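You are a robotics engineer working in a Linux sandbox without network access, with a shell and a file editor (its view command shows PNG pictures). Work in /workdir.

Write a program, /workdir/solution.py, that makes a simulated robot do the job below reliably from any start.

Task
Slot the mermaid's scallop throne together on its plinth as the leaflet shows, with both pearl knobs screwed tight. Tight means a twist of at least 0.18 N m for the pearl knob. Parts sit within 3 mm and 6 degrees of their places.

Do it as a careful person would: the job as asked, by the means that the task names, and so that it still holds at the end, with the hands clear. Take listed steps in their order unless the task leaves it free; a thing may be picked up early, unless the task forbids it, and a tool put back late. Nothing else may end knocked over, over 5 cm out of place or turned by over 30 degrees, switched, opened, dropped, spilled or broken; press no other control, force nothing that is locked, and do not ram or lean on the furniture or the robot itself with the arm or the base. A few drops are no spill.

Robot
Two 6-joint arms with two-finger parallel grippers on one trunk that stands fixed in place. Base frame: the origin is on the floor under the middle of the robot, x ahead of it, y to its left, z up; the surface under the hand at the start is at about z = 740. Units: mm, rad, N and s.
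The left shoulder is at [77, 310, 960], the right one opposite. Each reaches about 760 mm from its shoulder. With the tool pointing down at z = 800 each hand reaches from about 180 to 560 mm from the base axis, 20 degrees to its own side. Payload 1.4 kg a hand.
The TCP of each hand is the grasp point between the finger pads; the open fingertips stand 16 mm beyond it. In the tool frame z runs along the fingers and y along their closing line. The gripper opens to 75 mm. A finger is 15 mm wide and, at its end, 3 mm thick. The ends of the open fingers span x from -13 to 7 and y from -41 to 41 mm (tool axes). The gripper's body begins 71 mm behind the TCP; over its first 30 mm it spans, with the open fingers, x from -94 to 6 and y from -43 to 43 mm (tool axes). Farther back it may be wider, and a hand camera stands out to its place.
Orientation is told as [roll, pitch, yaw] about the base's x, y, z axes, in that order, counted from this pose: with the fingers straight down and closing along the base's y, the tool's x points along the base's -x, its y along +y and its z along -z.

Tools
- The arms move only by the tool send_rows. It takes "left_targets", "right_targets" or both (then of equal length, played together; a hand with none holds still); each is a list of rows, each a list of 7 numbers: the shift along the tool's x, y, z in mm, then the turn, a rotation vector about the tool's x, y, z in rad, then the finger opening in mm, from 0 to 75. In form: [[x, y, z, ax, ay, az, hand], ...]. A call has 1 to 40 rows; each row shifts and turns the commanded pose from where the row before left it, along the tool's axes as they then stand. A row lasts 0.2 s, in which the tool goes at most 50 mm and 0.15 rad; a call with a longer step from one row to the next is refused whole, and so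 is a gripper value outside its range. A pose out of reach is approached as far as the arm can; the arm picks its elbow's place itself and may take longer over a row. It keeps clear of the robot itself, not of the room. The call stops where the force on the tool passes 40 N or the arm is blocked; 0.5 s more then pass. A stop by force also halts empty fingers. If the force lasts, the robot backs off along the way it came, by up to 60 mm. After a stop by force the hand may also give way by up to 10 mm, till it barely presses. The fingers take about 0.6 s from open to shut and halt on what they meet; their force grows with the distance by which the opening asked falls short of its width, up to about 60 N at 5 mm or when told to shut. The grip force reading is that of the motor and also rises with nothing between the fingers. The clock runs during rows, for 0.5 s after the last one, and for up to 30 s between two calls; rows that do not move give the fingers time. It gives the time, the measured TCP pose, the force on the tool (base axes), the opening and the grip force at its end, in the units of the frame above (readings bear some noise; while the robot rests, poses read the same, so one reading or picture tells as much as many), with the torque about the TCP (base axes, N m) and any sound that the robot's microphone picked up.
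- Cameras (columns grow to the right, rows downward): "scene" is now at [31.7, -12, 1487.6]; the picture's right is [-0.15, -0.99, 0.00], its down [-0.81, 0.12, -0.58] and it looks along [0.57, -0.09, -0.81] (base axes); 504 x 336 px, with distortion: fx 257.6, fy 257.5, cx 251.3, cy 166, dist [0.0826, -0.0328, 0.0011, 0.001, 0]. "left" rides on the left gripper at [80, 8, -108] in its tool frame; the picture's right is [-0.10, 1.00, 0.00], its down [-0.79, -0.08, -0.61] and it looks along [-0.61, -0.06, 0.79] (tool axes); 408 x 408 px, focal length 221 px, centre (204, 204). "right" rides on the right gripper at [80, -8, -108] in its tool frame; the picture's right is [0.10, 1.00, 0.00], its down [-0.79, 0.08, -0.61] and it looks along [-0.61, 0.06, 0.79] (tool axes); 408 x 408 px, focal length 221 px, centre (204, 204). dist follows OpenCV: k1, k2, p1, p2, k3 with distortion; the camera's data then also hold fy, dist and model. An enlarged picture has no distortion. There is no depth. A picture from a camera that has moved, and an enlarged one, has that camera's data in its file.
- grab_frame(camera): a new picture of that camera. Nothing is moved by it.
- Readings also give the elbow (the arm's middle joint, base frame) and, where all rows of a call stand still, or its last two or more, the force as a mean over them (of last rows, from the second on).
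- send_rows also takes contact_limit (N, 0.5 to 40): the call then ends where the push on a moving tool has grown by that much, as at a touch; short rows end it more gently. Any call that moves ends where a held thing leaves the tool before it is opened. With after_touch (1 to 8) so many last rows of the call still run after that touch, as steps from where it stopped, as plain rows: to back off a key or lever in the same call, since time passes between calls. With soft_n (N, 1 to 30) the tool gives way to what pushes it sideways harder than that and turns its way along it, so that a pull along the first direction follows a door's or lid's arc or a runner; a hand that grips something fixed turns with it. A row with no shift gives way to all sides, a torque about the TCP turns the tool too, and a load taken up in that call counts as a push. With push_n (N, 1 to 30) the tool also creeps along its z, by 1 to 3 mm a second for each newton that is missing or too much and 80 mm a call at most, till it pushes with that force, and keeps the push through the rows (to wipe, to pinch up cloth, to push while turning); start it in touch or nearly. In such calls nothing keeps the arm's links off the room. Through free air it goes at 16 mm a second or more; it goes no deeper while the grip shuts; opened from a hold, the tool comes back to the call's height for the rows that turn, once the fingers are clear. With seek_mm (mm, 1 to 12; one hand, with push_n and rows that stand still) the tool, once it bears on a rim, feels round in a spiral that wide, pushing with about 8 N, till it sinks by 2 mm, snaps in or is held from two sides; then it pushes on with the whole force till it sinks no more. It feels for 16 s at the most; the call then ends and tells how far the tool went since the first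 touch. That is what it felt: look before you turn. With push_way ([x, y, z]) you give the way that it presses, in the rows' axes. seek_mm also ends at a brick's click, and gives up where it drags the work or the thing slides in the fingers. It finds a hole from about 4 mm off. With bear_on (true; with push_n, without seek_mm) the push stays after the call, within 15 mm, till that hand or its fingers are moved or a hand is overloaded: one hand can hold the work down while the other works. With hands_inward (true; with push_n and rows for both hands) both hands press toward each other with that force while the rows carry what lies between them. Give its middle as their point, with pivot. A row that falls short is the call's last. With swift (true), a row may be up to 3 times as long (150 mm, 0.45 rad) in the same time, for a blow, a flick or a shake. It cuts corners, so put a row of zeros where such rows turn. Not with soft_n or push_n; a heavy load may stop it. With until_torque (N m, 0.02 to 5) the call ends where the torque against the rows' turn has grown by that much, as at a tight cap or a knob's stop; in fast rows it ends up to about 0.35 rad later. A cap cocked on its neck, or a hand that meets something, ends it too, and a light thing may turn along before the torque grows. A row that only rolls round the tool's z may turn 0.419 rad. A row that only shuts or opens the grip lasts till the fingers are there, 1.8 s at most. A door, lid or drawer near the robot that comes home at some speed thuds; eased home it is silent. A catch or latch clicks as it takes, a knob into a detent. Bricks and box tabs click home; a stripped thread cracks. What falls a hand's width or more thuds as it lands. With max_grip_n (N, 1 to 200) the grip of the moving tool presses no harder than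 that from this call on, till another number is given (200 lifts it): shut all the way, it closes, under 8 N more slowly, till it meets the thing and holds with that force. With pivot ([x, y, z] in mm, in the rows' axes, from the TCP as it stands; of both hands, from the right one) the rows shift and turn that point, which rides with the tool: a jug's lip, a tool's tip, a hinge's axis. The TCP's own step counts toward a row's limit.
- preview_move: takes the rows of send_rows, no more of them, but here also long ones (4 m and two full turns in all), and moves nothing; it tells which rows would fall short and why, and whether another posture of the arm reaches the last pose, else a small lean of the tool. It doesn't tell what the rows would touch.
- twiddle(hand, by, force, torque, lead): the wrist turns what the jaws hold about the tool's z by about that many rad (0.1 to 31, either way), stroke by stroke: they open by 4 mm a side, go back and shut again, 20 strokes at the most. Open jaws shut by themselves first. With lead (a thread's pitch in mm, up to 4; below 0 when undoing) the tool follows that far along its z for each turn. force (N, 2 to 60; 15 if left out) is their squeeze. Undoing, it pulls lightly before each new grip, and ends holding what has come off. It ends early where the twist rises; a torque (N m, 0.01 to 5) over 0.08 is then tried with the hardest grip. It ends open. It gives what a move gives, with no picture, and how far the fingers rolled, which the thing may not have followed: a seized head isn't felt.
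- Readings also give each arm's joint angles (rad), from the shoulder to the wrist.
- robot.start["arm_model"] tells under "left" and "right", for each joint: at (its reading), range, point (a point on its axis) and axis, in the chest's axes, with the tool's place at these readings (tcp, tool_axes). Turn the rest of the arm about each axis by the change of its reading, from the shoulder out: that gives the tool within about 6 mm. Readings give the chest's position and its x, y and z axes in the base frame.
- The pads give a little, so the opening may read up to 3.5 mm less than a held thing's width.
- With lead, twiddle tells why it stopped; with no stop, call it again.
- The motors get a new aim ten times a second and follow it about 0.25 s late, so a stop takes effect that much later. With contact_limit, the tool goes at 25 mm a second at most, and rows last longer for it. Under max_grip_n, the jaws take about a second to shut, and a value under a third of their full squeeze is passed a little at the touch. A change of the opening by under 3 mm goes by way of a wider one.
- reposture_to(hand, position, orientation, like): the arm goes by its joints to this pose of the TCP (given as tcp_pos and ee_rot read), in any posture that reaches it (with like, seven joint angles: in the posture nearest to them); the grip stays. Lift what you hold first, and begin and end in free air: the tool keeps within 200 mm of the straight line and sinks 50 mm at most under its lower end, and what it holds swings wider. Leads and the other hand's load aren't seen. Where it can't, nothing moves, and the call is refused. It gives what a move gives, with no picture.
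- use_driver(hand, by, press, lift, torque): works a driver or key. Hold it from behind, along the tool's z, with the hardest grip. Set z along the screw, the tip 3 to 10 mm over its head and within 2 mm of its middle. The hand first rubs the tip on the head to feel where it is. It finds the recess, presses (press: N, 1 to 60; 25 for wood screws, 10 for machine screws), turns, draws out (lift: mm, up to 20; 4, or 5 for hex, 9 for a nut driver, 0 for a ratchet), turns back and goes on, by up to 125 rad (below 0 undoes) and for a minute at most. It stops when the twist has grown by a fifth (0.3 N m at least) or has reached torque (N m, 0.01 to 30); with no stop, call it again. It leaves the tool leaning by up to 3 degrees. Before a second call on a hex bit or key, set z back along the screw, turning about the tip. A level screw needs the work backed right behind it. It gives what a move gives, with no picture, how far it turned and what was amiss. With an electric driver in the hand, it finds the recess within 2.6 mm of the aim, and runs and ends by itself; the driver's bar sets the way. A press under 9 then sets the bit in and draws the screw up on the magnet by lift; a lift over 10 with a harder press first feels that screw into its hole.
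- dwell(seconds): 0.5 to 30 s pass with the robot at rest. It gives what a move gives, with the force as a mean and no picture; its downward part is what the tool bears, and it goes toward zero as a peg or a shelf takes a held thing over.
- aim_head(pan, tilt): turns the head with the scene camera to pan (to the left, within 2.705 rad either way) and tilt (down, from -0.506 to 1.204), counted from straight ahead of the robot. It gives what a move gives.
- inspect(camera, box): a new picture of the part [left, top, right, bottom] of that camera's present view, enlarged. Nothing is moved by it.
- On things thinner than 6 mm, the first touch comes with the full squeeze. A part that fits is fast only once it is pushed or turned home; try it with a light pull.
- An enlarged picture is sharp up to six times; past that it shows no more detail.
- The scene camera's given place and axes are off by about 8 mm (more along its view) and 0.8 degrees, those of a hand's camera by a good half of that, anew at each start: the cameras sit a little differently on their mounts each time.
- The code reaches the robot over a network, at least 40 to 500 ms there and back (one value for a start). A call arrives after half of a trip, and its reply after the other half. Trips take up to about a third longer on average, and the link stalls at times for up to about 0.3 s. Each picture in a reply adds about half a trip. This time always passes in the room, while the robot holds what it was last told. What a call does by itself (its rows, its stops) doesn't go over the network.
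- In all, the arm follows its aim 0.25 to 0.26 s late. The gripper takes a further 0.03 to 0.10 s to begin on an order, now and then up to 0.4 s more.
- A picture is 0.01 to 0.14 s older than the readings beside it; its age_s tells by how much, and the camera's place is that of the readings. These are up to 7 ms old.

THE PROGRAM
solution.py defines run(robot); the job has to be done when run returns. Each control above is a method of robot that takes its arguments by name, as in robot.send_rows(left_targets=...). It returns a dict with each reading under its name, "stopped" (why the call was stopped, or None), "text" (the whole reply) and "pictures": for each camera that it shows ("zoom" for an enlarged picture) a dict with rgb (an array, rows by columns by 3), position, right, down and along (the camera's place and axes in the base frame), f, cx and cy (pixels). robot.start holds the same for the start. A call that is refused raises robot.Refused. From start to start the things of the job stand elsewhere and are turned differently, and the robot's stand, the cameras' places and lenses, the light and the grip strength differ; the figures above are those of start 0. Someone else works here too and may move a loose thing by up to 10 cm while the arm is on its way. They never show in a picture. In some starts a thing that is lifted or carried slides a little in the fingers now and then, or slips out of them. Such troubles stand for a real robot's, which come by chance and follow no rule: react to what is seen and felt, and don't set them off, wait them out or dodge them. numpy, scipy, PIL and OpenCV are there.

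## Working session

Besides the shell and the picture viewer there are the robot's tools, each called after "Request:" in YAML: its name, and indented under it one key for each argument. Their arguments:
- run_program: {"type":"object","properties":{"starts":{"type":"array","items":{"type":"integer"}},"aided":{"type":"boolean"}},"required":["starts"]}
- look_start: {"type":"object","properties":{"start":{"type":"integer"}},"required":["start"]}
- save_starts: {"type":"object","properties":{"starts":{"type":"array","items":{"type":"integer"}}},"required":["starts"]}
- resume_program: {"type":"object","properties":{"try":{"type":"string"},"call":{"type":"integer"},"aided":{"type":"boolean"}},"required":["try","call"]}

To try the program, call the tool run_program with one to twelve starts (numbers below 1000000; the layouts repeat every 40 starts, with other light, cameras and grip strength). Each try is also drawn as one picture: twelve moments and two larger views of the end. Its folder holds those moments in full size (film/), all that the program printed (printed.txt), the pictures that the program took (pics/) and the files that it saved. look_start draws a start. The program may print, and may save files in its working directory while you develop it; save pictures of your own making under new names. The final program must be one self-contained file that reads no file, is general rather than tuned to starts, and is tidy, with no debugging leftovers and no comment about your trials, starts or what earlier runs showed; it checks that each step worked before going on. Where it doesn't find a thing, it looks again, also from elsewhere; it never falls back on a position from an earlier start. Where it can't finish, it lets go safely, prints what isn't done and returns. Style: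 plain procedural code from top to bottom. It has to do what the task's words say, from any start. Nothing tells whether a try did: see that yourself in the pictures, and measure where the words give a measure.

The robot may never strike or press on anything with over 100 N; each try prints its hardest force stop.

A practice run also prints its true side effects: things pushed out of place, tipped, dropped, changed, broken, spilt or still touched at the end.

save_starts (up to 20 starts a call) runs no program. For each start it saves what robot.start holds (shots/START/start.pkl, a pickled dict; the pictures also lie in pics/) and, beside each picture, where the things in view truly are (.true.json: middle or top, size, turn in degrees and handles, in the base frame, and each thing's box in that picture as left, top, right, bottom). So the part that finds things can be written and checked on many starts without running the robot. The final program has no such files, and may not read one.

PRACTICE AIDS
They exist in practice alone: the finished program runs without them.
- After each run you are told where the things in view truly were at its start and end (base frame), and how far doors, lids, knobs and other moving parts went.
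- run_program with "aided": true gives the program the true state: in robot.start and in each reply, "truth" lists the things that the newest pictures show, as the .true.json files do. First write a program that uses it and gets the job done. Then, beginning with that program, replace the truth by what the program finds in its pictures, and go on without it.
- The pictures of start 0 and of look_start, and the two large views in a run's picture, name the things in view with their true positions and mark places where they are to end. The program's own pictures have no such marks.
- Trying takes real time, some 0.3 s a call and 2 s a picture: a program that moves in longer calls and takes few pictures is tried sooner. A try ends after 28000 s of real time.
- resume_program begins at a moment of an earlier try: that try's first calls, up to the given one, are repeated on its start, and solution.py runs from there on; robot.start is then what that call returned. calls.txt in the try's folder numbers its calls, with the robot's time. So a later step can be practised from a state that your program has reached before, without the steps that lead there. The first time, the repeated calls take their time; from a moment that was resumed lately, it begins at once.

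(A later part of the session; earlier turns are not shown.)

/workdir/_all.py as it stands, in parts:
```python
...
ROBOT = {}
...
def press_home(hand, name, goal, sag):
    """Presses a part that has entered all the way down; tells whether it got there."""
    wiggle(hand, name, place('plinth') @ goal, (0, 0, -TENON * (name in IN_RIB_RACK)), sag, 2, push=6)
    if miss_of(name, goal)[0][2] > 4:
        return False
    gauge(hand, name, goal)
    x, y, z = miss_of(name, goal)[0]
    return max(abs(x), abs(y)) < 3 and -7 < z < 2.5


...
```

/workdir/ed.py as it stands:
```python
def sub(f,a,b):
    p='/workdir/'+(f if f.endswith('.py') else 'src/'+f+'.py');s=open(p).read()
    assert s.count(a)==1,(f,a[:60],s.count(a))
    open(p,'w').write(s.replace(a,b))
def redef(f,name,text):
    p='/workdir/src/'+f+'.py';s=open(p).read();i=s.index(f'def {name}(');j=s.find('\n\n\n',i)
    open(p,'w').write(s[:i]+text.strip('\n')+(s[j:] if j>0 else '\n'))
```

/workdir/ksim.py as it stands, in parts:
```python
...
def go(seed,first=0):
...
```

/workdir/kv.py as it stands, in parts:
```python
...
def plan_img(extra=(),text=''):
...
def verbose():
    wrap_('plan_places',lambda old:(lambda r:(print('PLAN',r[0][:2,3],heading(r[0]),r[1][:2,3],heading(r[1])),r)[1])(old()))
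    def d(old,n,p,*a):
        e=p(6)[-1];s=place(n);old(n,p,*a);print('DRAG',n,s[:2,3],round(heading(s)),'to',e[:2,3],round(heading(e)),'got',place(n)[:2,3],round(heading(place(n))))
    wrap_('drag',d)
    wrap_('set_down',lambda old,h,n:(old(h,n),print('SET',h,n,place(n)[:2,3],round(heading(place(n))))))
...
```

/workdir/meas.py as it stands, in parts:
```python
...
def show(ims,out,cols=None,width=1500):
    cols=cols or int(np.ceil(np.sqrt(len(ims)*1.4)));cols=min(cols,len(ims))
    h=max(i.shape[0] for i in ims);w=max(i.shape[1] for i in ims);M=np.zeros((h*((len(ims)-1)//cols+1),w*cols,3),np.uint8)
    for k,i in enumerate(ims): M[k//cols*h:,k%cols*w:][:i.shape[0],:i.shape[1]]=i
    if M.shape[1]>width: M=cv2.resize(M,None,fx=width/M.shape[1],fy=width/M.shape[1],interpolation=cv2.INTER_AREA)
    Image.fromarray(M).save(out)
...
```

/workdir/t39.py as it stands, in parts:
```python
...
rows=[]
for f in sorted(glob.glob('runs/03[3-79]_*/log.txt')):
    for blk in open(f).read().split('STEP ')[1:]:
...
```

Request:
run_program:
  starts: [51,52,53,54]

```text
start 51: the program ran to its end; ended at 1363 s after 845 calls; force stops 0; side effects: none; picture: runs/040_start51/film.png
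truly, at the start (base frame, mm): throne plinth middle [474.0, -89.0, 789.0], turned -99.0 degrees; teal side panel middle [452.0, -418.0, 783.0], turned -101.0 degrees; blue cross rail middle [369.0, -402.0, 763.0], turned -101.0 degrees; teal side panel middle [493.0, -426.0, 783.0], turned -101.0 degrees; blue cross rail middle [411.0, -410.0, 763.0], turned -101.0 degrees; throne seat middle [435.0, -265.0, 751.0], turned -9.0 degrees; pink shell rib middle [545.0, 290.0, 808.0], turned -99.0 degrees; yellow shell rib middle [568.0, 167.0, 803.0], turned -99.0 degrees; yellow shell rib middle [443.0, 187.0, 803.0], turned -99.0 degrees; orange shell rib middle [500.0, 275.0, 792.0], turned -99.0 degrees; orange shell rib middle [583.0, 262.0, 792.0], turned -99.0 degrees; purple shell rib middle [526.0, 173.0, 780.0], turned -99.0 degrees; purple shell rib middle [459.0, 285.0, 780.0], turned -99.0 degrees; red velvet cushion middle [571.0, 54.0, 749.0], turned 2.0 degrees; pearl knob middle [318.0, -166.0, 752.0], turned -7.0 degrees; pearl knob middle [347.0, 50.0, 752.0], turned -5.0 degrees
truly, at the end (base frame, mm): throne plinth middle [365.0, 11.0, 789.0], turned -63.0 degrees; teal side panel middle [344.0, 51.0, 785.0], turned 27.0 degrees; teal side panel middle [386.0, -28.0, 785.0], turned -153.0 degrees; throne seat middle [366.0, 11.0, 831.0], turned -63.0 degrees; pink shell rib middle [402.0, 30.0, 889.0], turned 117.0 degrees; yellow shell rib middle [420.0, -6.0, 884.0], turned -63.0 degrees; yellow shell rib middle [384.0, 65.0, 884.0], turned 117.0 degrees; orange shell rib middle [373.0, 86.0, 873.0], turned 117.0 degrees; orange shell rib middle [431.0, -28.0, 873.0], turned -63.0 degrees; purple shell rib middle [364.0, 102.0, 860.0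], turned 117.0 degrees; purple shell rib middle [439.0, -43.0, 860.0], turned -63.0 degrees; red velvet cushion middle [358.0, 8.0, 836.0], turned -63.0 degrees; pearl knob middle [365.0, -65.0, 839.0], turned 123.0 degrees; pearl knob middle [303.0, 56.0, 839.0], turned 72.0 degrees; panel rack middle [431.0, -414.0, 748.0], turned -101.0 degrees; tail fabric middle [434.0, 429.0, 748.0], turned -13.0 degrees
DONE [1362s #845]

start 52: the program ran to its end; ended at 1610 s after 999 calls; force stops 0; side effects: none; picture: runs/040_start52/film.png
truly, at the start (base frame, mm): throne plinth middle [467.0, -82.0, 789.0], turned -102.0 degrees; teal side panel middle [501.0, -406.0, 783.0], turned -99.0 degrees; blue cross rail middle [418.0, -393.0, 763.0], turned -99.0 degrees; teal side panel middle [543.0, -412.0, 783.0], turned -99.0 degrees; blue cross rail middle [460.0, -400.0, 763.0], turned -99.0 degrees; throne seat middle [411.0, -229.0, 751.0], turned -11.0 degrees; pink shell rib middle [545.0, 290.0, 808.0], turned -99.0 degrees; yellow shell rib middle [568.0, 167.0, 803.0], turned -99.0 degrees; yellow shell rib middle [443.0, 187.0, 803.0], turned -99.0 degrees; orange shell rib middle [500.0, 275.0, 792.0], turned -99.0 degrees; orange shell rib middle [583.0, 262.0, 792.0], turned -99.0 degrees; purple shell rib middle [526.0, 173.0, 780.0], turned -99.0 degrees; purple shell rib middle [459.0, 285.0, 780.0], turned -99.0 degrees; red velvet cushion middle [565.0, 60.0, 749.0], turned -30.0 degrees; pearl knob middle [314.0, 43.0, 752.0], turned -96.0 degrees; pearl knob middle [304.0, -31.0, 752.0], turned 139.0 degrees
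truly, at the end (base frame, mm): throne plinth middle [347.0, 13.0, 789.0], turned -76.0 degrees; teal side panel middle [336.0, 57.0, 785.0], turned 14.0 degrees; teal side panel middle [359.0, -31.0, 785.0], turned -166.0 degrees; throne seat middle [348.0, 14.0, 831.0], turned -76.0 degrees; pink shell rib middle [387.0, 24.0, 889.0], turned 105.0 degrees; yellow shell rib middle [396.0, -15.0, 884.0], turned -76.0 degrees; yellow shell rib middle [377.0, 62.0, 884.0], turned 104.0 degrees; orange shell rib middle [371.0, 86.0, 873.0], turned 104.0 degrees; orange shell rib middle [402.0, -38.0, 873.0], turned -76.0 degrees; purple shell rib middle [366.0, 103.0, 860.0], turned 104.0 degrees; purple shell rib middle [407.0, -55.0, 860.0], turned -76.0 degrees; red velvet cushion middle [340.0, 12.0, 836.0], turned 104.0 degrees; pearl knob middle [297.0, 70.0, 839.0], turned -11.0 degrees; pearl knob middle [330.0, -61.0, 839.0], turned 138.0 degrees; tail fabric middle [434.0, 429.0, 748.0], turned -13.0 degrees; panel rack middle [481.0, -403.0, 748.0], turned -99.0 degrees
Trouble: the panel 2 does not go in
DONE [1609s #999]

start 53: the program ran to its end; ended at 1422 s after 880 calls; force stops 0; side effects: none; picture: runs/040_start53/film.png
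truly, at the start (base frame, mm): throne plinth middle [460.0, -87.0, 789.0], turned -103.0 degrees; teal side panel middle [520.0, -436.0, 783.0], turned -91.0 degrees; blue cross rail middle [436.0, -435.0, 763.0], turned -91.0 degrees; teal side panel middle [562.0, -437.0, 783.0], turned -91.0 degrees; blue cross rail middle [478.0, -435.0, 763.0], turned -91.0 degrees; throne seat middle [429.0, -249.0, 751.0], turned -23.0 degrees; pink shell rib middle [545.0, 290.0, 808.0], turned -99.0 degrees; yellow shell rib middle [568.0, 167.0, 803.0], turned -99.0 degrees; yellow shell rib middle [443.0, 187.0, 803.0], turned -99.0 degrees; orange shell rib middle [500.0, 275.0, 792.0], turned -99.0 degrees; orange shell rib middle [583.0, 262.0, 792.0], turned -99.0 degrees; purple shell rib middle [526.0, 173.0, 780.0], turned -99.0 degrees; purple shell rib middle [459.0, 285.0, 780.0], turned -99.0 degrees; red velvet cushion middle [327.0, 24.0, 749.0], turned 68.0 degrees; pearl knob middle [411.0, 79.0, 752.0], turned -133.0 degrees; pearl knob middle [339.0, 148.0, 752.0], turned 155.0 degrees
truly, at the end (base frame, mm): throne plinth middle [364.0, -5.0, 789.0], turned -74.0 degrees; teal side panel middle [352.0, 38.0, 785.0], turned 16.0 degrees; teal side panel middle [376.0, -49.0, 785.0], turned -164.0 degrees; throne seat middle [364.0, -5.0, 831.0], turned -74.0 degrees; pink shell rib middle [403.0, 6.0, 889.0], turned 107.0 degrees; yellow shell rib middle [414.0, -32.0, 884.0], turned -74.0 degrees; yellow shell rib middle [390.0, 44.0, 884.0], turned 106.0 degrees; orange shell rib middle [384.0, 67.0, 873.0], turned 106.0 degrees; orange shell rib middle [420.0, -55.0, 873.0], turned -74.0 degrees; purple shell rib middle [380.0, 84.0, 860.0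], turned 106.0 degrees; purple shell rib middle [425.0, -72.0, 860.0], turned -74.0 degrees; red velvet cushion middle [356.0, -7.0, 836.0], turned -74.0 degrees; pearl knob middle [348.0, -80.0, 839.0], turned -73.0 degrees; pearl knob middle [312.0, 51.0, 839.0], turned -65.0 degrees; tail fabric middle [434.0, 429.0, 748.0], turned -13.0 degrees; panel rack middle [473.0, -435.0, 748.0], turned -91.0 degrees
DONE [1420s #880]

start 54: the program ran to its end; ended at 1617 s after 851 calls; force stops 0; side effects: none; picture: runs/040_start54/film.png
truly, at the start (base frame, mm): throne plinth middle [512.0, -143.0, 789.0], turned -101.0 degrees; teal side panel middle [429.0, -452.0, 783.0], turned -108.0 degrees; blue cross rail middle [349.0, -426.0, 763.0], turned -108.0 degrees; teal side panel middle [469.0, -465.0, 783.0], turned -108.0 degrees; blue cross rail middle [389.0, -439.0, 763.0], turned -108.0 degrees; throne seat middle [471.0, -300.0, 751.0], turned -9.0 degrees; pink shell rib middle [580.0, 255.0, 808.0], turned -99.0 degrees; yellow shell rib middle [603.0, 131.0, 803.0], turned -99.0 degrees; yellow shell rib middle [479.0, 151.0, 803.0], turned -99.0 degrees; orange shell rib middle [535.0, 240.0, 792.0], turned -99.0 degrees; orange shell rib middle [618.0, 227.0, 792.0], turned -99.0 degrees; purple shell rib middle [562.0, 138.0, 780.0], turned -99.0 degrees; purple shell rib middle [494.0, 250.0, 780.0], turned -99.0 degrees; red velvet cushion middle [621.0, 22.0, 749.0], turned -19.0 degrees; pearl knob middle [426.0, 72.0, 752.0], turned -110.0 degrees; pearl knob middle [362.0, -27.0, 752.0], turned -31.0 degrees
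truly, at the end (base frame, mm): throne plinth middle [415.0, -89.0, 789.0], turned -93.0 degrees; teal side panel middle [417.0, -44.0, 785.0], turned 178.0 degrees; teal side panel middle [413.0, -134.0, 785.0], turned -3.0 degrees; throne seat middle [416.0, -89.0, 831.0], turned -92.0 degrees; pink shell rib middle [456.0, -91.0, 889.0], turned 87.0 degrees; yellow shell rib middle [454.0, -131.0, 884.0], turned -92.0 degrees; yellow shell rib middle [458.0, -51.0, 884.0], turned 88.0 degrees; orange shell rib middle [458.0, -27.0, 873.0], turned 88.0 degrees; orange shell rib middle [453.0, -155.0, 873.0], turned -92.0 degrees; purple shell rib middle [460.0, -10.0, 860.0], turned 88.0 degrees; purple shell rib middle [452.0, -173.0, 860.0], turned -92.0 degrees; red velvet cushion middle [408.0, -89.0, 836.0], turned -93.0 degrees; pearl knob middle [384.0, -19.0, 839.0], turned -87.0 degrees; pearl knob middle [377.0, -155.0, 839.0], turned -64.0 degrees; panel rack middle [409.0, -446.0, 748.0], turned -108.0 degrees; tail fabric middle [469.0, 394.0, 748.0], turned -13.0 degrees
DONE [1615s #851]
```

```bash
cd /workdir; cp -r src src_040; grep -h "==" k1.txt k2.txt | awk '{print $3}' | sort | uniq -c; grep -h -A6 "FAILED\|RACK" k1.txt k2.txt | cut -c1-160 | head -60; sed -i "s#runs/03\[3-79\]_\*#runs/'+__import__('sys').argv[1]+'_*#" t39.py; python3 t39.py 040 | head -14
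```

```text
      8 FAILED
     72 OK
== 14 FAILED at 23 fit ('cushion',) plinth [ 406. -109.] -82 drags 5 sim 1033 real 50
     [0] Trouble: (pushed knob 2 to [413.  36.]) 
     [0] Trouble: (pushed knob 2 to [487.  -1.]) 
     [23] Trouble: (pushed cushion to [420.  36.]) 
     [23] Trouble: no hand can fit the cushion 
== 16 OK plinth [304.  16.] -61 drags 4 sim 1042 real 43
     [0] Trouble: (pushed cushion to [509.  50.]) 
--
== 26 FAILED at 4 fit ('rail 1',) plinth [290.   7.] -60 drags 2 sim 184 real 17
     [0] Trouble: (pushed knob 1 to [439.  46.]) 
     [4] Trouble: no hand can fit the rail 1 
== 28 OK plinth [371.  21.] -69 drags 6 sim 1100 real 26
     [6] merit seat 0 right 10
== 30 OK plinth [ 411. -112.] -94 drags 11 sim 1184 real 26
     [0] Trouble: (pushed knob 1 to [520. -36.]) 
--
== 48 FAILED at 22 fit ('pink 1',) plinth [ 420. -133.] -85 drags 14 sim 984 real 24
     [9] Trouble: (pushed knob 2 to [ 379. -383.]) 
     [18] merit orange 1 4 right 45
     [22] Trouble: no hand can draw the rib rack 
== 50 FAILED at 3 fit ('panel 2',) plinth [ 394. -109.] -94 drags 4 sim 235 real 14
     [3] Trouble: no hand can fit the panel 2 
== 52 OK plinth [387. -15.] -83 drags 9 sim 1195 real 28
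     [23] Trouble: (pushed cushion to [ 440. -257.]) 
== 54 OK plinth [ 387. -100.] -86 drags 5 sim 1082 real 56
     [0] Trouble: (pushed knob 1 to [324.   4.]) 
     [0] Trouble: (pushed knob 2 to [281.  41.]) 
--
== 23 FAILED at 6 fit ('seat',) plinth [360. -59.] -86 drags 2 sim 303 real 13
     [1] Trouble: (pushed cushion to [521. -25.]) 
     [6] Trouble: no hand can fit the seat 
== 25 OK plinth [306. -30.] -74 drags 1 sim 956 real 44
     [0] Trouble: (pushed knob 1 to [285.  82.]) 
     [7] Trouble: (pushed knob 1 to [299. 167.]) 
== 27 OK plinth [ 402. -100.] -87 drags 7 sim 1115 real 35
--
== 33 FAILED at 23 fit ('cushion',) plinth [348.  50.] -106 drags 1 sim 880 real 24
     [7] Trouble: (pushed knob 1 to [227. 246.]) 
     [23] Trouble: no hand can fit the cushion 
== 35 OK plinth [ 406. -127.] -87 drags 10 sim 1141 real 27
     [22] short glide left -7 pink 1
     [22] short shift left -1 pink 1
     [22] short shift left -3 pink 1
--
== 63 FAILED at 7 fit ('knob 1',) plinth [375. -32.] -73 drags 2 sim 345 real 21
     [7] Trouble: no hand can fit the knob 1 
== 65 OK plinth [310.  13.] -60 drags 3 sim 991 real 39
     [0] Trouble: (pushed knob 1 to [349.  27.]) 
== 67 FAILED at 22 fit ('pink 1',) plinth [372. -97.] -89 drags 12 sim 976 real 36
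     [0] Trouble: (pushed knob 1 to [370. 142.]) 
     [9] Trouble: (pushed knob 2 to [ 396. -277.]) 
     [22] Trouble: no hand can draw the rib rack 
== 69 OK plinth [375.  26.] -72 drags 6 sim 1073 real 28
     [7] Trouble: (pushed knob 1 to [297. -71.]) 
== 71 OK plinth [ 397. -108.] -87 drags 7 sim 1112 real 35
rib 33 0.8484848484848485
  land y ['-9..-3: 0/0', '-3..-2: 1/1', '-2..-1: 0/0', '-1..0: 0/1', '0..1: 4/4', '1..2: 10/11', '2..3: 6/6', '3..20: 7/10']
  land x ['-9..-3: 0/1', '-3..-2: 3/3', '-2..-1: 5/7', '-1..0: 5/6', '0..1: 5/6', '1..2: 6/6', '2..3: 3/3', '3..20: 1/1']
  stage2 y ['-9..-3: 0/0', '-3..-2: 0/0', '-2..-1: 0/0', '-1..0: 0/0', '0..1: 0/0', '1..2: 1/1', '2..3: 7/7', '3..20: 20/25']
  caught y by land y ['-9..-3: 0/0', '-3..-2: 0/1', '-2..-1: 0/0', '-1..0: 0/1', '0..1: 2/4', '1..2: 1/11', '2..3: 0/6', '3..20: 0/10']
  caught y by land x ['-9..-3: 0/0', '-3..-2: 0/0', '-2..-1: 1/3', '-1..0: 0/1', '0..1: 1/3', '1..2: 1/4', '2..3: 0/2', '3..20: 0/0']
  mean land [-0.1  1.9 -0.9] [1.7 1.5 0.8] by side [(-1, np.float64(0.93), np.float64(1.2), np.int64(14)), (1, np.float64(0.79), np.float64(2.4), np.int64(19))]
panel 17 0.7058823529411765
  land y ['-9..-3: 0/0', '-3..-2: 0/0', '-2..-1: 0/0', '-1..0: 2/3', '0..1: 7/10', '1..2: 2/3', '2..3: 1/1', '3..20: 0/0']
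  land x ['-9..-3: 0/0', '-3..-2: 2/4', '-2..-1: 4/4', '-1..0: 2/3', '0..1: 3/5', '1..2: 0/0', '2..3: 1/1', '3..20: 0/0']
  stage2 y ['-9..-3: 0/0', '-3..-2: 0/0', '-2..-1: 0/0', '-1..0: 0/0', '0..1: 0/0', '1..2: 2/2', '2..3: 3/4', '3..20: 7/11']
  caught y by land y ['-9..-3: 0/0', '-3..-2: 0/0', '-2..-1: 0/0', '-1..0: 0/3', '0..1: 3/10', '1..2: 1/3', '2..3: 0/1', '3..20: 0/0']
  caught y by land x ['-9..-3: 0/0', '-3..-2: 0/2', '-2..-1: 1/4', '-1..0: 2/3', '0..1: 1/4', '1..2: 0/0', '2..3: 0/1', '3..20: 0/0']
  mean land [-0.8  0.7 -1. ] [1.3 0.7 0.4] by side [(-1, np.float64(0.56), np.float64(0.8), np.int64(9)), (1, np.float64(0.88), np.float64(0.5), np.int64(8))]
```

```bash
cd /workdir && for s in 51 52 53 54; do echo == $s; grep "PLACED\|Trouble\|FAIL\|may be" runs/040_start$s/log.txt | cut -c1-110; done; awk '/STEP 3 /,/STEP 4 /' runs/040_start52/log.txt | grep -v "spot\|sight" | cut -c1-150 | head -60
```

```text
== 51
PLACED [228s #124] panel 1 [ 0.4  0.1 -0.2] [ 0.3 -0.2 -0.1] 
PLACED [284s #165] panel 2 [0.6 0.3 0.2] [-0.1 -0.4 -0.1] 
PLACED [343s #198] rail 1 [-0.6  0.3 -0.1] [ 0.   0.4 -0.1] 
PLACED [412s #237] rail 2 [ 0.1 -0.2  0.6] [-0.6 -0.4  0.8] 
PLACED [447s #266] seat [0.9 0.7 0.2] [-0.  -0.1 -0.1] 
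PLACED [921s #556] seat [0.6 0.9 0.4] [-0.  -0.2 -0.1] 
PLACED [993s #604] purple 1 [0.7 0.1 0.4] [-0.9  2.1 -1.6] 
PLACED [1042s #636] purple 2 [0.1 0.7 1.2] [0.3 2.8 0.2] 
PLACED [1084s #666] orange 1 [ 0.6 -0.   0.4] [-0.1  2.4 -0.8] 
PLACED [1134s #695] orange 2 [0.2 0.2 0.9] [-0.3  2.5 -0.4] 
PLACED [1174s #725] yellow 1 [ 0.7 -0.   0.4] [0.2 2.9 0.2] 
PLACED [1225s #757] yellow 2 [-0.2  0.1  0.6] [-0.   2.5  0.4] 
PLACED [1322s #817] pink 1 [0.5 0.  0.8] [-0.  -0.6 -0.1] 
PLACED [1354s #842] cushion [0.4 1.4 0.1] [ 0.  -0.2  0.4] 
== 52
PLACED [217s #120] panel 1 [ 0.5  0.2 -0.3] [ 0.1 -0.3 -0.1] 
Trouble: the panel 2 does not go in
PLACED [413s #265] panel 2 [0.4 0.1 0.1] [-0.3 -0.1 -0. ] 
PLACED [473s #299] rail 1 [-0.4  0.2 -0.2] [-0.   0.4 -0.3] 
PLACED [576s #353] rail 2 [-0.1  0.1 -0.1] [ 0.   0.2 -0.1] 
PLACED [615s #382] seat [-1.   0.7  0.3] [-0.2  0.2  0.1] 
PLACED [1088s #658] seat [-0.5  1.1 -0. ] [0.1 0.  0. ] 
PLACED [1159s #704] purple 1 [0.7 0.4 0.6] [ 0.1  2.1 -0.4] 
PLACED [1208s #733] purple 2 [0.4 0.2 0.9] [1.5 2.8 1.1] 
PLACED [1253s #766] orange 1 [ 0.5 -0.1 -0.1] [-0.9  2.7 -0.5] 
PLACED [1314s #806] orange 2 [0.4 0.3 0.3] [0.4 2.6 0.3] 
PLACED [1357s #838] yellow 1 [ 0.5 -0.1 -0.1] [0.1 2.8 0. ] 
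PLACED [1409s #868] yellow 2 [0.4 0.6 0.3] [0.  2.6 0.1] 
PLACED [1548s #953] pink 1 [0.1 0.5 0.4] [ 0.2 -0.1  0.8] 
PLACED [1588s #978] cushion [-1.1  1.7  0.3] [ 0.1 -0.2 -0.2] 
PLACED [1597s #989] cushion [-1.2  2.1  0.7] [ 0.2 -0.3 -0.4] 
PLACED [1598s #992] cushion [0.3 0.5 1.4] [ 0.2 -0.5 -0.3] 
PLACED [1602s #996] cushion [0.1 0.7 0.2] [-0.  -0.3 -0.1] 
== 53
PLACED [269s #154] panel 1 [ 0.4  0.1 -0.5] [ 0.4 -0.4 -0.1] 
PLACED [314s #184] panel 2 [-0.6  0.1 -0.5] [-0.3 -0.  -0.1] 
PLACED [364s #215] rail 1 [-0.4 -0.7 -1. ] [ 0.3 -0.1  0.2] 
PLACED [431s #251] rail 2 [-0.6 -0.5 -0.9] [ 0.4 -0.2 -0.5] 
PLACED [471s #280] seat [-0.7  0.2 -0.1] [-0.   0.   0.1] 
PLACED [933s #555] seat [-0.3  0.6 -0.2] [-0.1 -0.   0.2] 
PLACED [978s #586] purple 1 [ 0.4 -0.4  0.9] [-0.5  2.5 -0.6] 
PLACED [1028s #615] purple 2 [0.4 0.5 1.1] [0.5 2.8 0.4] 
PLACED [1072s #646] orange 1 [ 0.7  0.3 -0.2] [0.  2.8 0. ] 
PLACED [1126s #680] orange 2 [ 0.4 -0.2  0.3] [-0.2  2.5  0.1] 
PLACED [1168s #710] yellow 1 [0.4 0.2 0.9] [0.2 2.6 0.2] 
PLACED [1222s #742] yellow 2 [ 0.1 -0.3  0.5] [0.2 2.6 0.2] 
PLACED [1357s #831] pink 1 [ 0.2 -0.1  0.6] [ 0.1 -0.3 -0.3] 
PLACED [1398s #856] cushion [-1.5  2.4  0.5] [ 0.1 -0.1 -0.5] 
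PLACED [1404s #864] cushion [-1.5  1.8  0.2] [ 0.2 -0.1 -0.7] 
PLACED [1406s #867] cushion [-1.1  0.9  0.4] [ 0.2 -0.1 -0.4] 
PLACED [1407s #870] cushion [-1.1  0.8  0.3] [ 0.1 -0.1 -0.4] 
PLACED [1409s #873] cushion [-0.8  0.1  0.3] [ 0.1 -0.1  0. ] 
PLACED [1413s #877] cushion [-0.8  0.3  0.3] [-0.  -0.2  0.3] 
== 54
PLACED [237s #118] panel 1 [-0.2 -0.2 -0.5] [-0.4  0.4 -0.1] 
PLACED [293s #148] panel 2 [ 0.2  0.2 -0.2] [ 0.   0.1 -0.1] 
PLACED [359s #183] rail 1 [ 0.3  0.4 -0.6] [-0.4 -0.4  0.2] 
PLACED [462s #236] rail 2 [ 0.4  0.3 -1. ] [-0.5 -0.4 -0.1] 
PLACED [510s #266] seat [0.5 0.6 0.2] [-0.2  0.   0. ] 
PLACED [1043s #546] seat [ 0.6  1.2 -0.5] [0.  0.1 0.1] 
PLACED [1100s #576] purple 1 [0.6 0.1 0.5] [0.4 2.5 0.1] 
PLACED [1177s #618] purple 2 [0.3 0.2 0.7] [0.6 2.8 0.1] 
PLACED [1264s #664] orange 1 [ 0.3 -0.3  0.5] [0.1 2.7 0.2] 
PLACED [1326s #695] orange 2 [0.2 0.4 0.4] [ 0.   2.8 -0.1] 
PLACED [1385s #728] yellow 1 [0.5 0.  0.6] [-0.1  2.6 -0.1] 
PLACED [1447s #759] yellow 2 [0.3 0.3 0.5] [ 0.3  2.7 -0.1] 
PLACED [1541s #808] pink 1 [ 0.4 -0.   0. ] [ 0.5 -0.2  1.4] 
PLACED [1606s #848] cushion [-0.6 -0.7  0.1] [ 0.1 -0.1 -0.4] 
STEP 3 fit panel 2
TAKE [217s #120] panel 2 right tilt 0 reach [37.5]
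    travel [223s #121] right [ 0.4  0.4 -6.6  0.6  0.2 -0. ]
    remeasure panel 2 True share [82 84]  [ 0.1 -0.   0.1 -0.1 -0.1 -0. ] o13
   at grip [228s #128] [-0.9  0.5  0.9  0.1 -0.1 -0. ]
     bring 130 F [0. 0. 0.] want [0. 0. 0.] miss [ 0.3  0.2 -0. ] ang [ 0.  -0.1  0. ] lag [ 0.3  0.9 -2.2]
     wiggled [-0.1  0.8 34.9 -0.  -0.4  0.3]
   taken [235s #131] width 5.2 lag [-0.4  0.3 -1.2] z 43.0
    travel [241s #132] right [ 2.2 -0.4 -2.8 -0.1 -0.2  0. ]
    in_hand panel 2 [80. 84.] [-1.5 -0.2 -0.4 -0.2 -0.3 -0.2] o14
   gauged [241s #134] [ 0.1  2.5 48.3] [ 7.6 -1.9 -0. ]
     bring 135 F [0. 0. 0.] want [ 4.   3.  30.8] miss [-2.1 -0.   1.1] ang [ 7.9 -3.  -0.1] lag [ 0.   0.1 -4.1]
     bring 136 F [0. 0. 0.] want [ 4.   3.  21.8] miss [ 0.3  0.9 -0.8] ang [ 8.  -3.   0.3] lag [-0.1  1.  -3.3]
    in_hand panel 2 [82. 93.] [-0.1 -0.   0.   0.1  0.   0.1] o15
   gauged [244s #138] [ 5.1  4.9 20.5] [ 8.2 -3.   0.2]
     bring 139 F [0. 0. 0.] want [ 4.   3.  17.8] miss [ 1.9  1.6 -0.1] ang [ 8.4 -3.3  0.3] lag [ 1.   2.6 -3. ]
     bring 140 F [0. 0. 0.] want [ 4.   3.  16.3] miss [-3.7 -0.8 -0.8] ang [ 7.8 -2.6  0. ] lag [-1.9  1.1 -2.4]
     bring 141 F [ 0.  0. -2.] want [-40.9  -0.   10. ] miss [ 0.6 -0.9 -1.1] ang [ 8.  -3.1  0.3] lag [-3.6 -0.5 -6.9]
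     bring 142 F [ 0.  -2.5 -2. ] want [-40.9  -3.4   9. ] miss [ 1.3 -2.1 -4. ] ang [ 7.6 -3.3  0.5] lag [-6.  15.9 -3.9]
     bring 143 F [-3.  -1.2 -2. ] want [-45.4  -3.4   6. ] miss [ 0.2  0.2 -1.5] ang [ 8.5 -2.8  0.4] lag [17.7 19.3 -5.1]
     bring 144 F [-1. -1. -3.] want [-45.4  -3.4   3. ] miss [ 1.  -1.6  5.9] ang [ 0.3 -0.2  0.7] lag [  1.1   6.5 -15.3]
     bring 145 F [0. 0. 0.] want [ 0.5 -1.5  9.1] miss [2.3 1.6 0.3] ang [ 0.7 -0.6  0.9] lag [-0.6  2.7 -2.6]
     bring 147 F [0. 0. 0.] want [ 4.  -3.  30.8] miss [-1.  -1.8  2.5] ang [-7.6 -2.6 -0.5] lag [ 0.8 -0.2  1.6]
     bring 148 F [0. 0. 0.] want [ 4.  -3.  21.8] miss [ 0.5 -1.   3.6] ang [-8.4 -2.5 -0. ] lag [ 1.9 -0.4 -2. ]
    in_hand panel 2 [79. 93.] [-0.  -0.  -0.1  0.2  0.  -0.1] o16
   gauged [259s #150] [ 5.8 -4.7 25.4] [-7.9 -2.8  0.4]
     bring 151 F [0. 0. 0.] want [ 4.  -3.  17.8] miss [-0.3  0.5  1.4] ang [-8.1 -3.3 -0.1] lag [ 1.1  0.  -3.3]
     bring 152 F [0. 0. 0.] want [ 4.  -3.  16.3] miss [-2.4 -1.5 -0.3] ang [-8.2 -2.7  0.1] lag [-0.5 -1.8 -3.1]
     bring 153 F [ 0.  0. -2.] want [-40.9  -0.   10. ] miss [ 2.4  1.7 -1.1] ang [-8.2 -3.2 -0.5] lag [-1.8 -2.7 -7.7]
     bring 154 F [ 0.   2.5 -2. ] want [-40.9   3.4   9. ] miss [ 1.2  3.6 -0.7] ang [-7.4 -3.2 -0.8] lag [ -0.1 -17.5 -10.2]
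     bring 155 F [-3.   1.2 -2. ] want [-45.4   3.4   6. ] miss [-1.7  2.2 -1.5] ang [-7.9 -2.6 -0.5] lag [21.8 -0.9 -6. ]
     bring 156 F [-1.  1. -3.] want [-45.4   3.4   3. ] miss [-0.2  2.3 -3.5] ang [-0.5 -0.2 -0.4] lag [ 2.3 -6.4 -7.8]
     wiggled [-0.2  1.5 -0.9 -0.1  0.1 -0.4]
    in_hand panel 2 [84. 58.] [-1.2  0.2  1.5 -0.5 -1.6  0.3] o17
   gauged [274s #159] [-3.6 -0.  -1.4] [-0.7  1.9 -0.7]
     bring 160 F [0. 0. 0.] want [-3.6 -0.  -1.4] miss [ 0.3 -1.1  1.2] ang [-1.1  1.9 -0.8] lag [ 0.  -2.3 -4.3]
     bring 162 F [0. 0. 0.] want [-4.   3.  30.8] miss [-2.3  0.   6. ] ang [ 7.8  3.7 -0.4] lag [ 0.8  0.7 -2.3]
     bring 163 F [0. 0. 0.] want [-4.   3.  21.8] miss [0.2 0.1 2.3] ang [ 8.2  2.7 -0.3] lag [ 0.8  0.5 -4.6]
    in_hand panel 2 [80. 82.] [ 0.9 -0.1 -0.7  0.2  1.6 -0.2] o18
   gauged [280s #165] [-1.1  4.4 23.7] [ 8.4  1.  -0.4]
     bring 166 F [0. 0. 0.] want [-4.   3.  17.8] miss [ 1.6  1.2 -6. ] ang [ 8.1  2.2 -0.1] lag [1.1 1.9 1.5]
     bring 167 F [0. 0. 0.] want [-4.   3.  16.3] miss [-0.8 -1.5  0.3] ang [ 7.8  3.2 -0.2] lag [0.9 0.5 1.1]
     bring 168 F [ 0.  0. -2.] want [40.9 -0.  10. ] miss [-2.2 -1.9 -0.2] ang [ 7.8  3.6 -0.2] lag [ 0.5 -1.1 -4.2]
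     bring 169 F [-0.  -2.5 -2. ] want [40.9 -3.4  9. ] miss [ -2.7 -12.7  -0.4] ang [ 6.   4.1 -0.8] lag [ 0.9  9.  -3.6]
     bring 170 F [0. 0. 0.] want [ -6.7 -12.7  12.2] miss [0.6 1.7 0.2] ang [ 6.5  4.1 -0.6] lag [1.2 1.7 1. ]
     bring 172 F [0. 0. 0.] want [-4.  -3.  30.8] miss [1.2 0.1 2.9] ang [-7.5  3.2 -0. ] lag [2.4 1.3 1.5]
     bring 173 F [0. 0. 0.] want [-4.  -3.  21.8] miss [-3.2 -1.6  6.3] ang [-8.2  3.9  0.2] lag [ 0.8 -0.8 -4.9]
    in_hand panel 2 [83. 95.] [ 0.1 -0.1 -0.4  0.2  0.1 -0.1] o19
   gauged [292s #175] [-6.7 -4.8 28.6] [-7.9  3.8  0.5]
     bring 176 F [0. 0. 0.] want [-4.  -3.  17.8] miss [ 0.2 -1.  -0.6] ang [-8.3  2.9  0.3] lag [ 1.1 -1.3 -4.3]
     bring 177 F [0. 0. 0.] want [-4.  -3.  16.3] miss [ 1.9  0.4 -1.4] ang [-8.   2.5  0.4] lag [ 2.3 -0.5 -2.9]
     bring 178 F [ 0.  0. -2.] want [40.9 -0.  10. ] miss [-0.1  1.  -1.1] ang [-8.   2.8  0.3] lag [ 2.1 -1.6 -6.6]
     bring 179 F [-0.   2.5 -2. ] want [40.9  3.4  9. ] miss [-0.6  2.4 -1.5] ang [-7.5  3.   0. ] lag [  4.  -16.1  -9. ]
     bring 180 F [ 3.   1.2 -2. ] want [45.4  3.4  6. ] miss [ 3.   0.5 -1.6] ang [-8.2  2.4  0. ] lag [-20.  -19.4  -9.2]
     bring 181 F [ 1.  1. -3.] want [45.4  3.4  3. ] miss [ 1.1  1.5 -2.8] ang [-0.3 -0.4  0.1] lag [-3.2 -9.4 -8.2]
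     wiggled [ 0.1  0.4 -1.3 -0.2 -0.  -0.3]
    in_hand panel 2 [83. 38.] [-1.2  0.3  1.5 -0.4 -1.9  0.4] o20
   gauged [306s #184] [-3.4 -0.3 -1.9] [-0.7  1.8 -0.9]
     bring 185 F [0. 0. 0.] want [-3.4 -0.3 -1.9] miss [-1.  -0.8  1.6] ang [-1.1  2.  -1. ] lag [ 1.6 -1.1 -4.5]
     bring 187 F [0. 0. 0.] want [ 3.7  3.5 30.8] miss [-1.5 -0.5  5.4] ang [ 7.7 -2.8  0.1] lag [ 0.1 -0.2 -2. ]
```

```bash
cd /workdir && python3 - <<'EOF'
from ed import *
sub('k_fit','return max(abs(x), abs(y)) < 3 and -7 < z < 2.5','return max(abs(x), abs(y)) < 5 and -7 < z < 2.5')
EOF
cat > t40.py <<'EOF'
from kv import *
verbose()
ims=[]
for a in sys.argv[1:]:
    s,k=map(int,a.split(':'))
    go(s,k);ims.append(plan_img([('rib rack',ROBOT['rack home'])],text=str(s)))
show(ims,cols=2,width=2000)
EOF
python3 t40.py 26:0 50:0 23:0 63:0 33:23 48:22 67:22 | cut -c1-200 | head -70
```

```text
PLAN [290.  12.] -59.99999999999999 [377.34 272.19] -99.81405069880147
PLAN [290.  12.] -59.99999999999999 [377.34 272.19] -99.81405069880147
SET right cushion [ 420. -380.] -36
DRAG plinth [327.65 -34.8 ] -114 to [277.38  -2.98] -75 got [276.98   5.05] -76
DRAG plinth [276.98   5.05] -76 to [290.  12.] -60 got [290.     7.07] -60
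== 26 FAILED at 4 fit ('rail 1',) plinth [290.   7.] -60 drags 2 sim 184 real 15
     [0] Trouble: (pushed knob 1 to [439.  46.]) 
     [4] Trouble: no hand can fit the rail 1 
DRAG plate rack [ 531.32 -465.93] -109 to [ 489.72 -483.53] -94 got [ 485.31 -485.9 ] -95
DRAG plate rack [ 485.31 -485.9 ] -95 to [ 499.73 -475.55] -98 got [ 496.58 -478.6 ] -100
PLAN [ 386. -108.] -90.0 [454.97 152.71] -123.2923406748918
SET right knob 1 [ 340. -440.] 0
SET right knob 2 [360.  40.] 0
DRAG rib rack [544.97 167.71] -99 to [449.37 147.11] -128 got [450.64 148.86] -127
DRAG plinth [ 498.08 -146.27] -89 to [ 386. -108.] -90 got [ 393.87 -108.87] -94
SET right cushion [ 520. -200.] 84
== 50 FAILED at 3 fit ('panel 2',) plinth [ 394. -109.] -94 drags 4 sim 235 real 10
     [3] Trouble: no hand can fit the panel 2 
PLAN [362. -60.] -80.0 [422.06 195.89] -105.66652889773843
SET right knob 2 [ 320. -380.] 0
DRAG rib rack [542.06 195.89] -106 to [416.46 195.89] -106 got [415.24 196.92] -106
DRAG plinth [488.62 -99.81] -99 to [362. -60.] -80 got [359.79 -59.45] -86
SET right cushion [ 540. -160.] 14
== 23 FAILED at 6 fit ('seat',) plinth [360. -59.] -86 drags 2 sim 303 real 10
     [1] Trouble: (pushed cushion to [521. -25.]) 
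     [6] Trouble: no hand can fit the seat 
PLAN [374. -36.] -70.0 [455.8  227.42] -93.66652889773843
SET right knob 2 [ 319.99 -360.01] -90
DRAG rib rack [545.8  212.42] -106 to [450.2  233.02] -89 got [456.96 234.22] -89
DRAG plinth [492.35 -83.29] -99 to [374. -36.] -70 got [375.46 -31.91] -73
SET left cushion [480.  60.] -37
== 63 FAILED at 7 fit ('knob 1',) plinth [375. -32.] -73 drags 2 sim 345 real 18
     [7] Trouble: no hand can fit the knob 1 
== 33 FAILED at 23 fit ('cushion',) plinth [348.  50.] -106 drags 1 sim 880 real 3
     [23] Trouble: no hand can fit the cushion 
DRAG rib rack [512.52 112.77] -144 to [571.38 147.84] -138 got [568.5  155.42] -143
DRAG rib rack [568.5  155.42] -143 to [568.67 134.67] -136 got [575.29 143.09] -139
== 48 FAILED at 22 fit ('pink 1',) plinth [ 420. -133.] -85 drags 14 sim 984 real 2
     [22] Trouble: no hand can draw the rib rack 
DRAG rib rack [499.69 116.26] -126 to [555.53 165.49] -70 got [512.84 137.11] -109
== 67 FAILED at 22 fit ('pink 1',) plinth [372. -97.] -89 drags 12 sim 976 real 2
     [22] Trouble: no hand can draw the rib rack 
```

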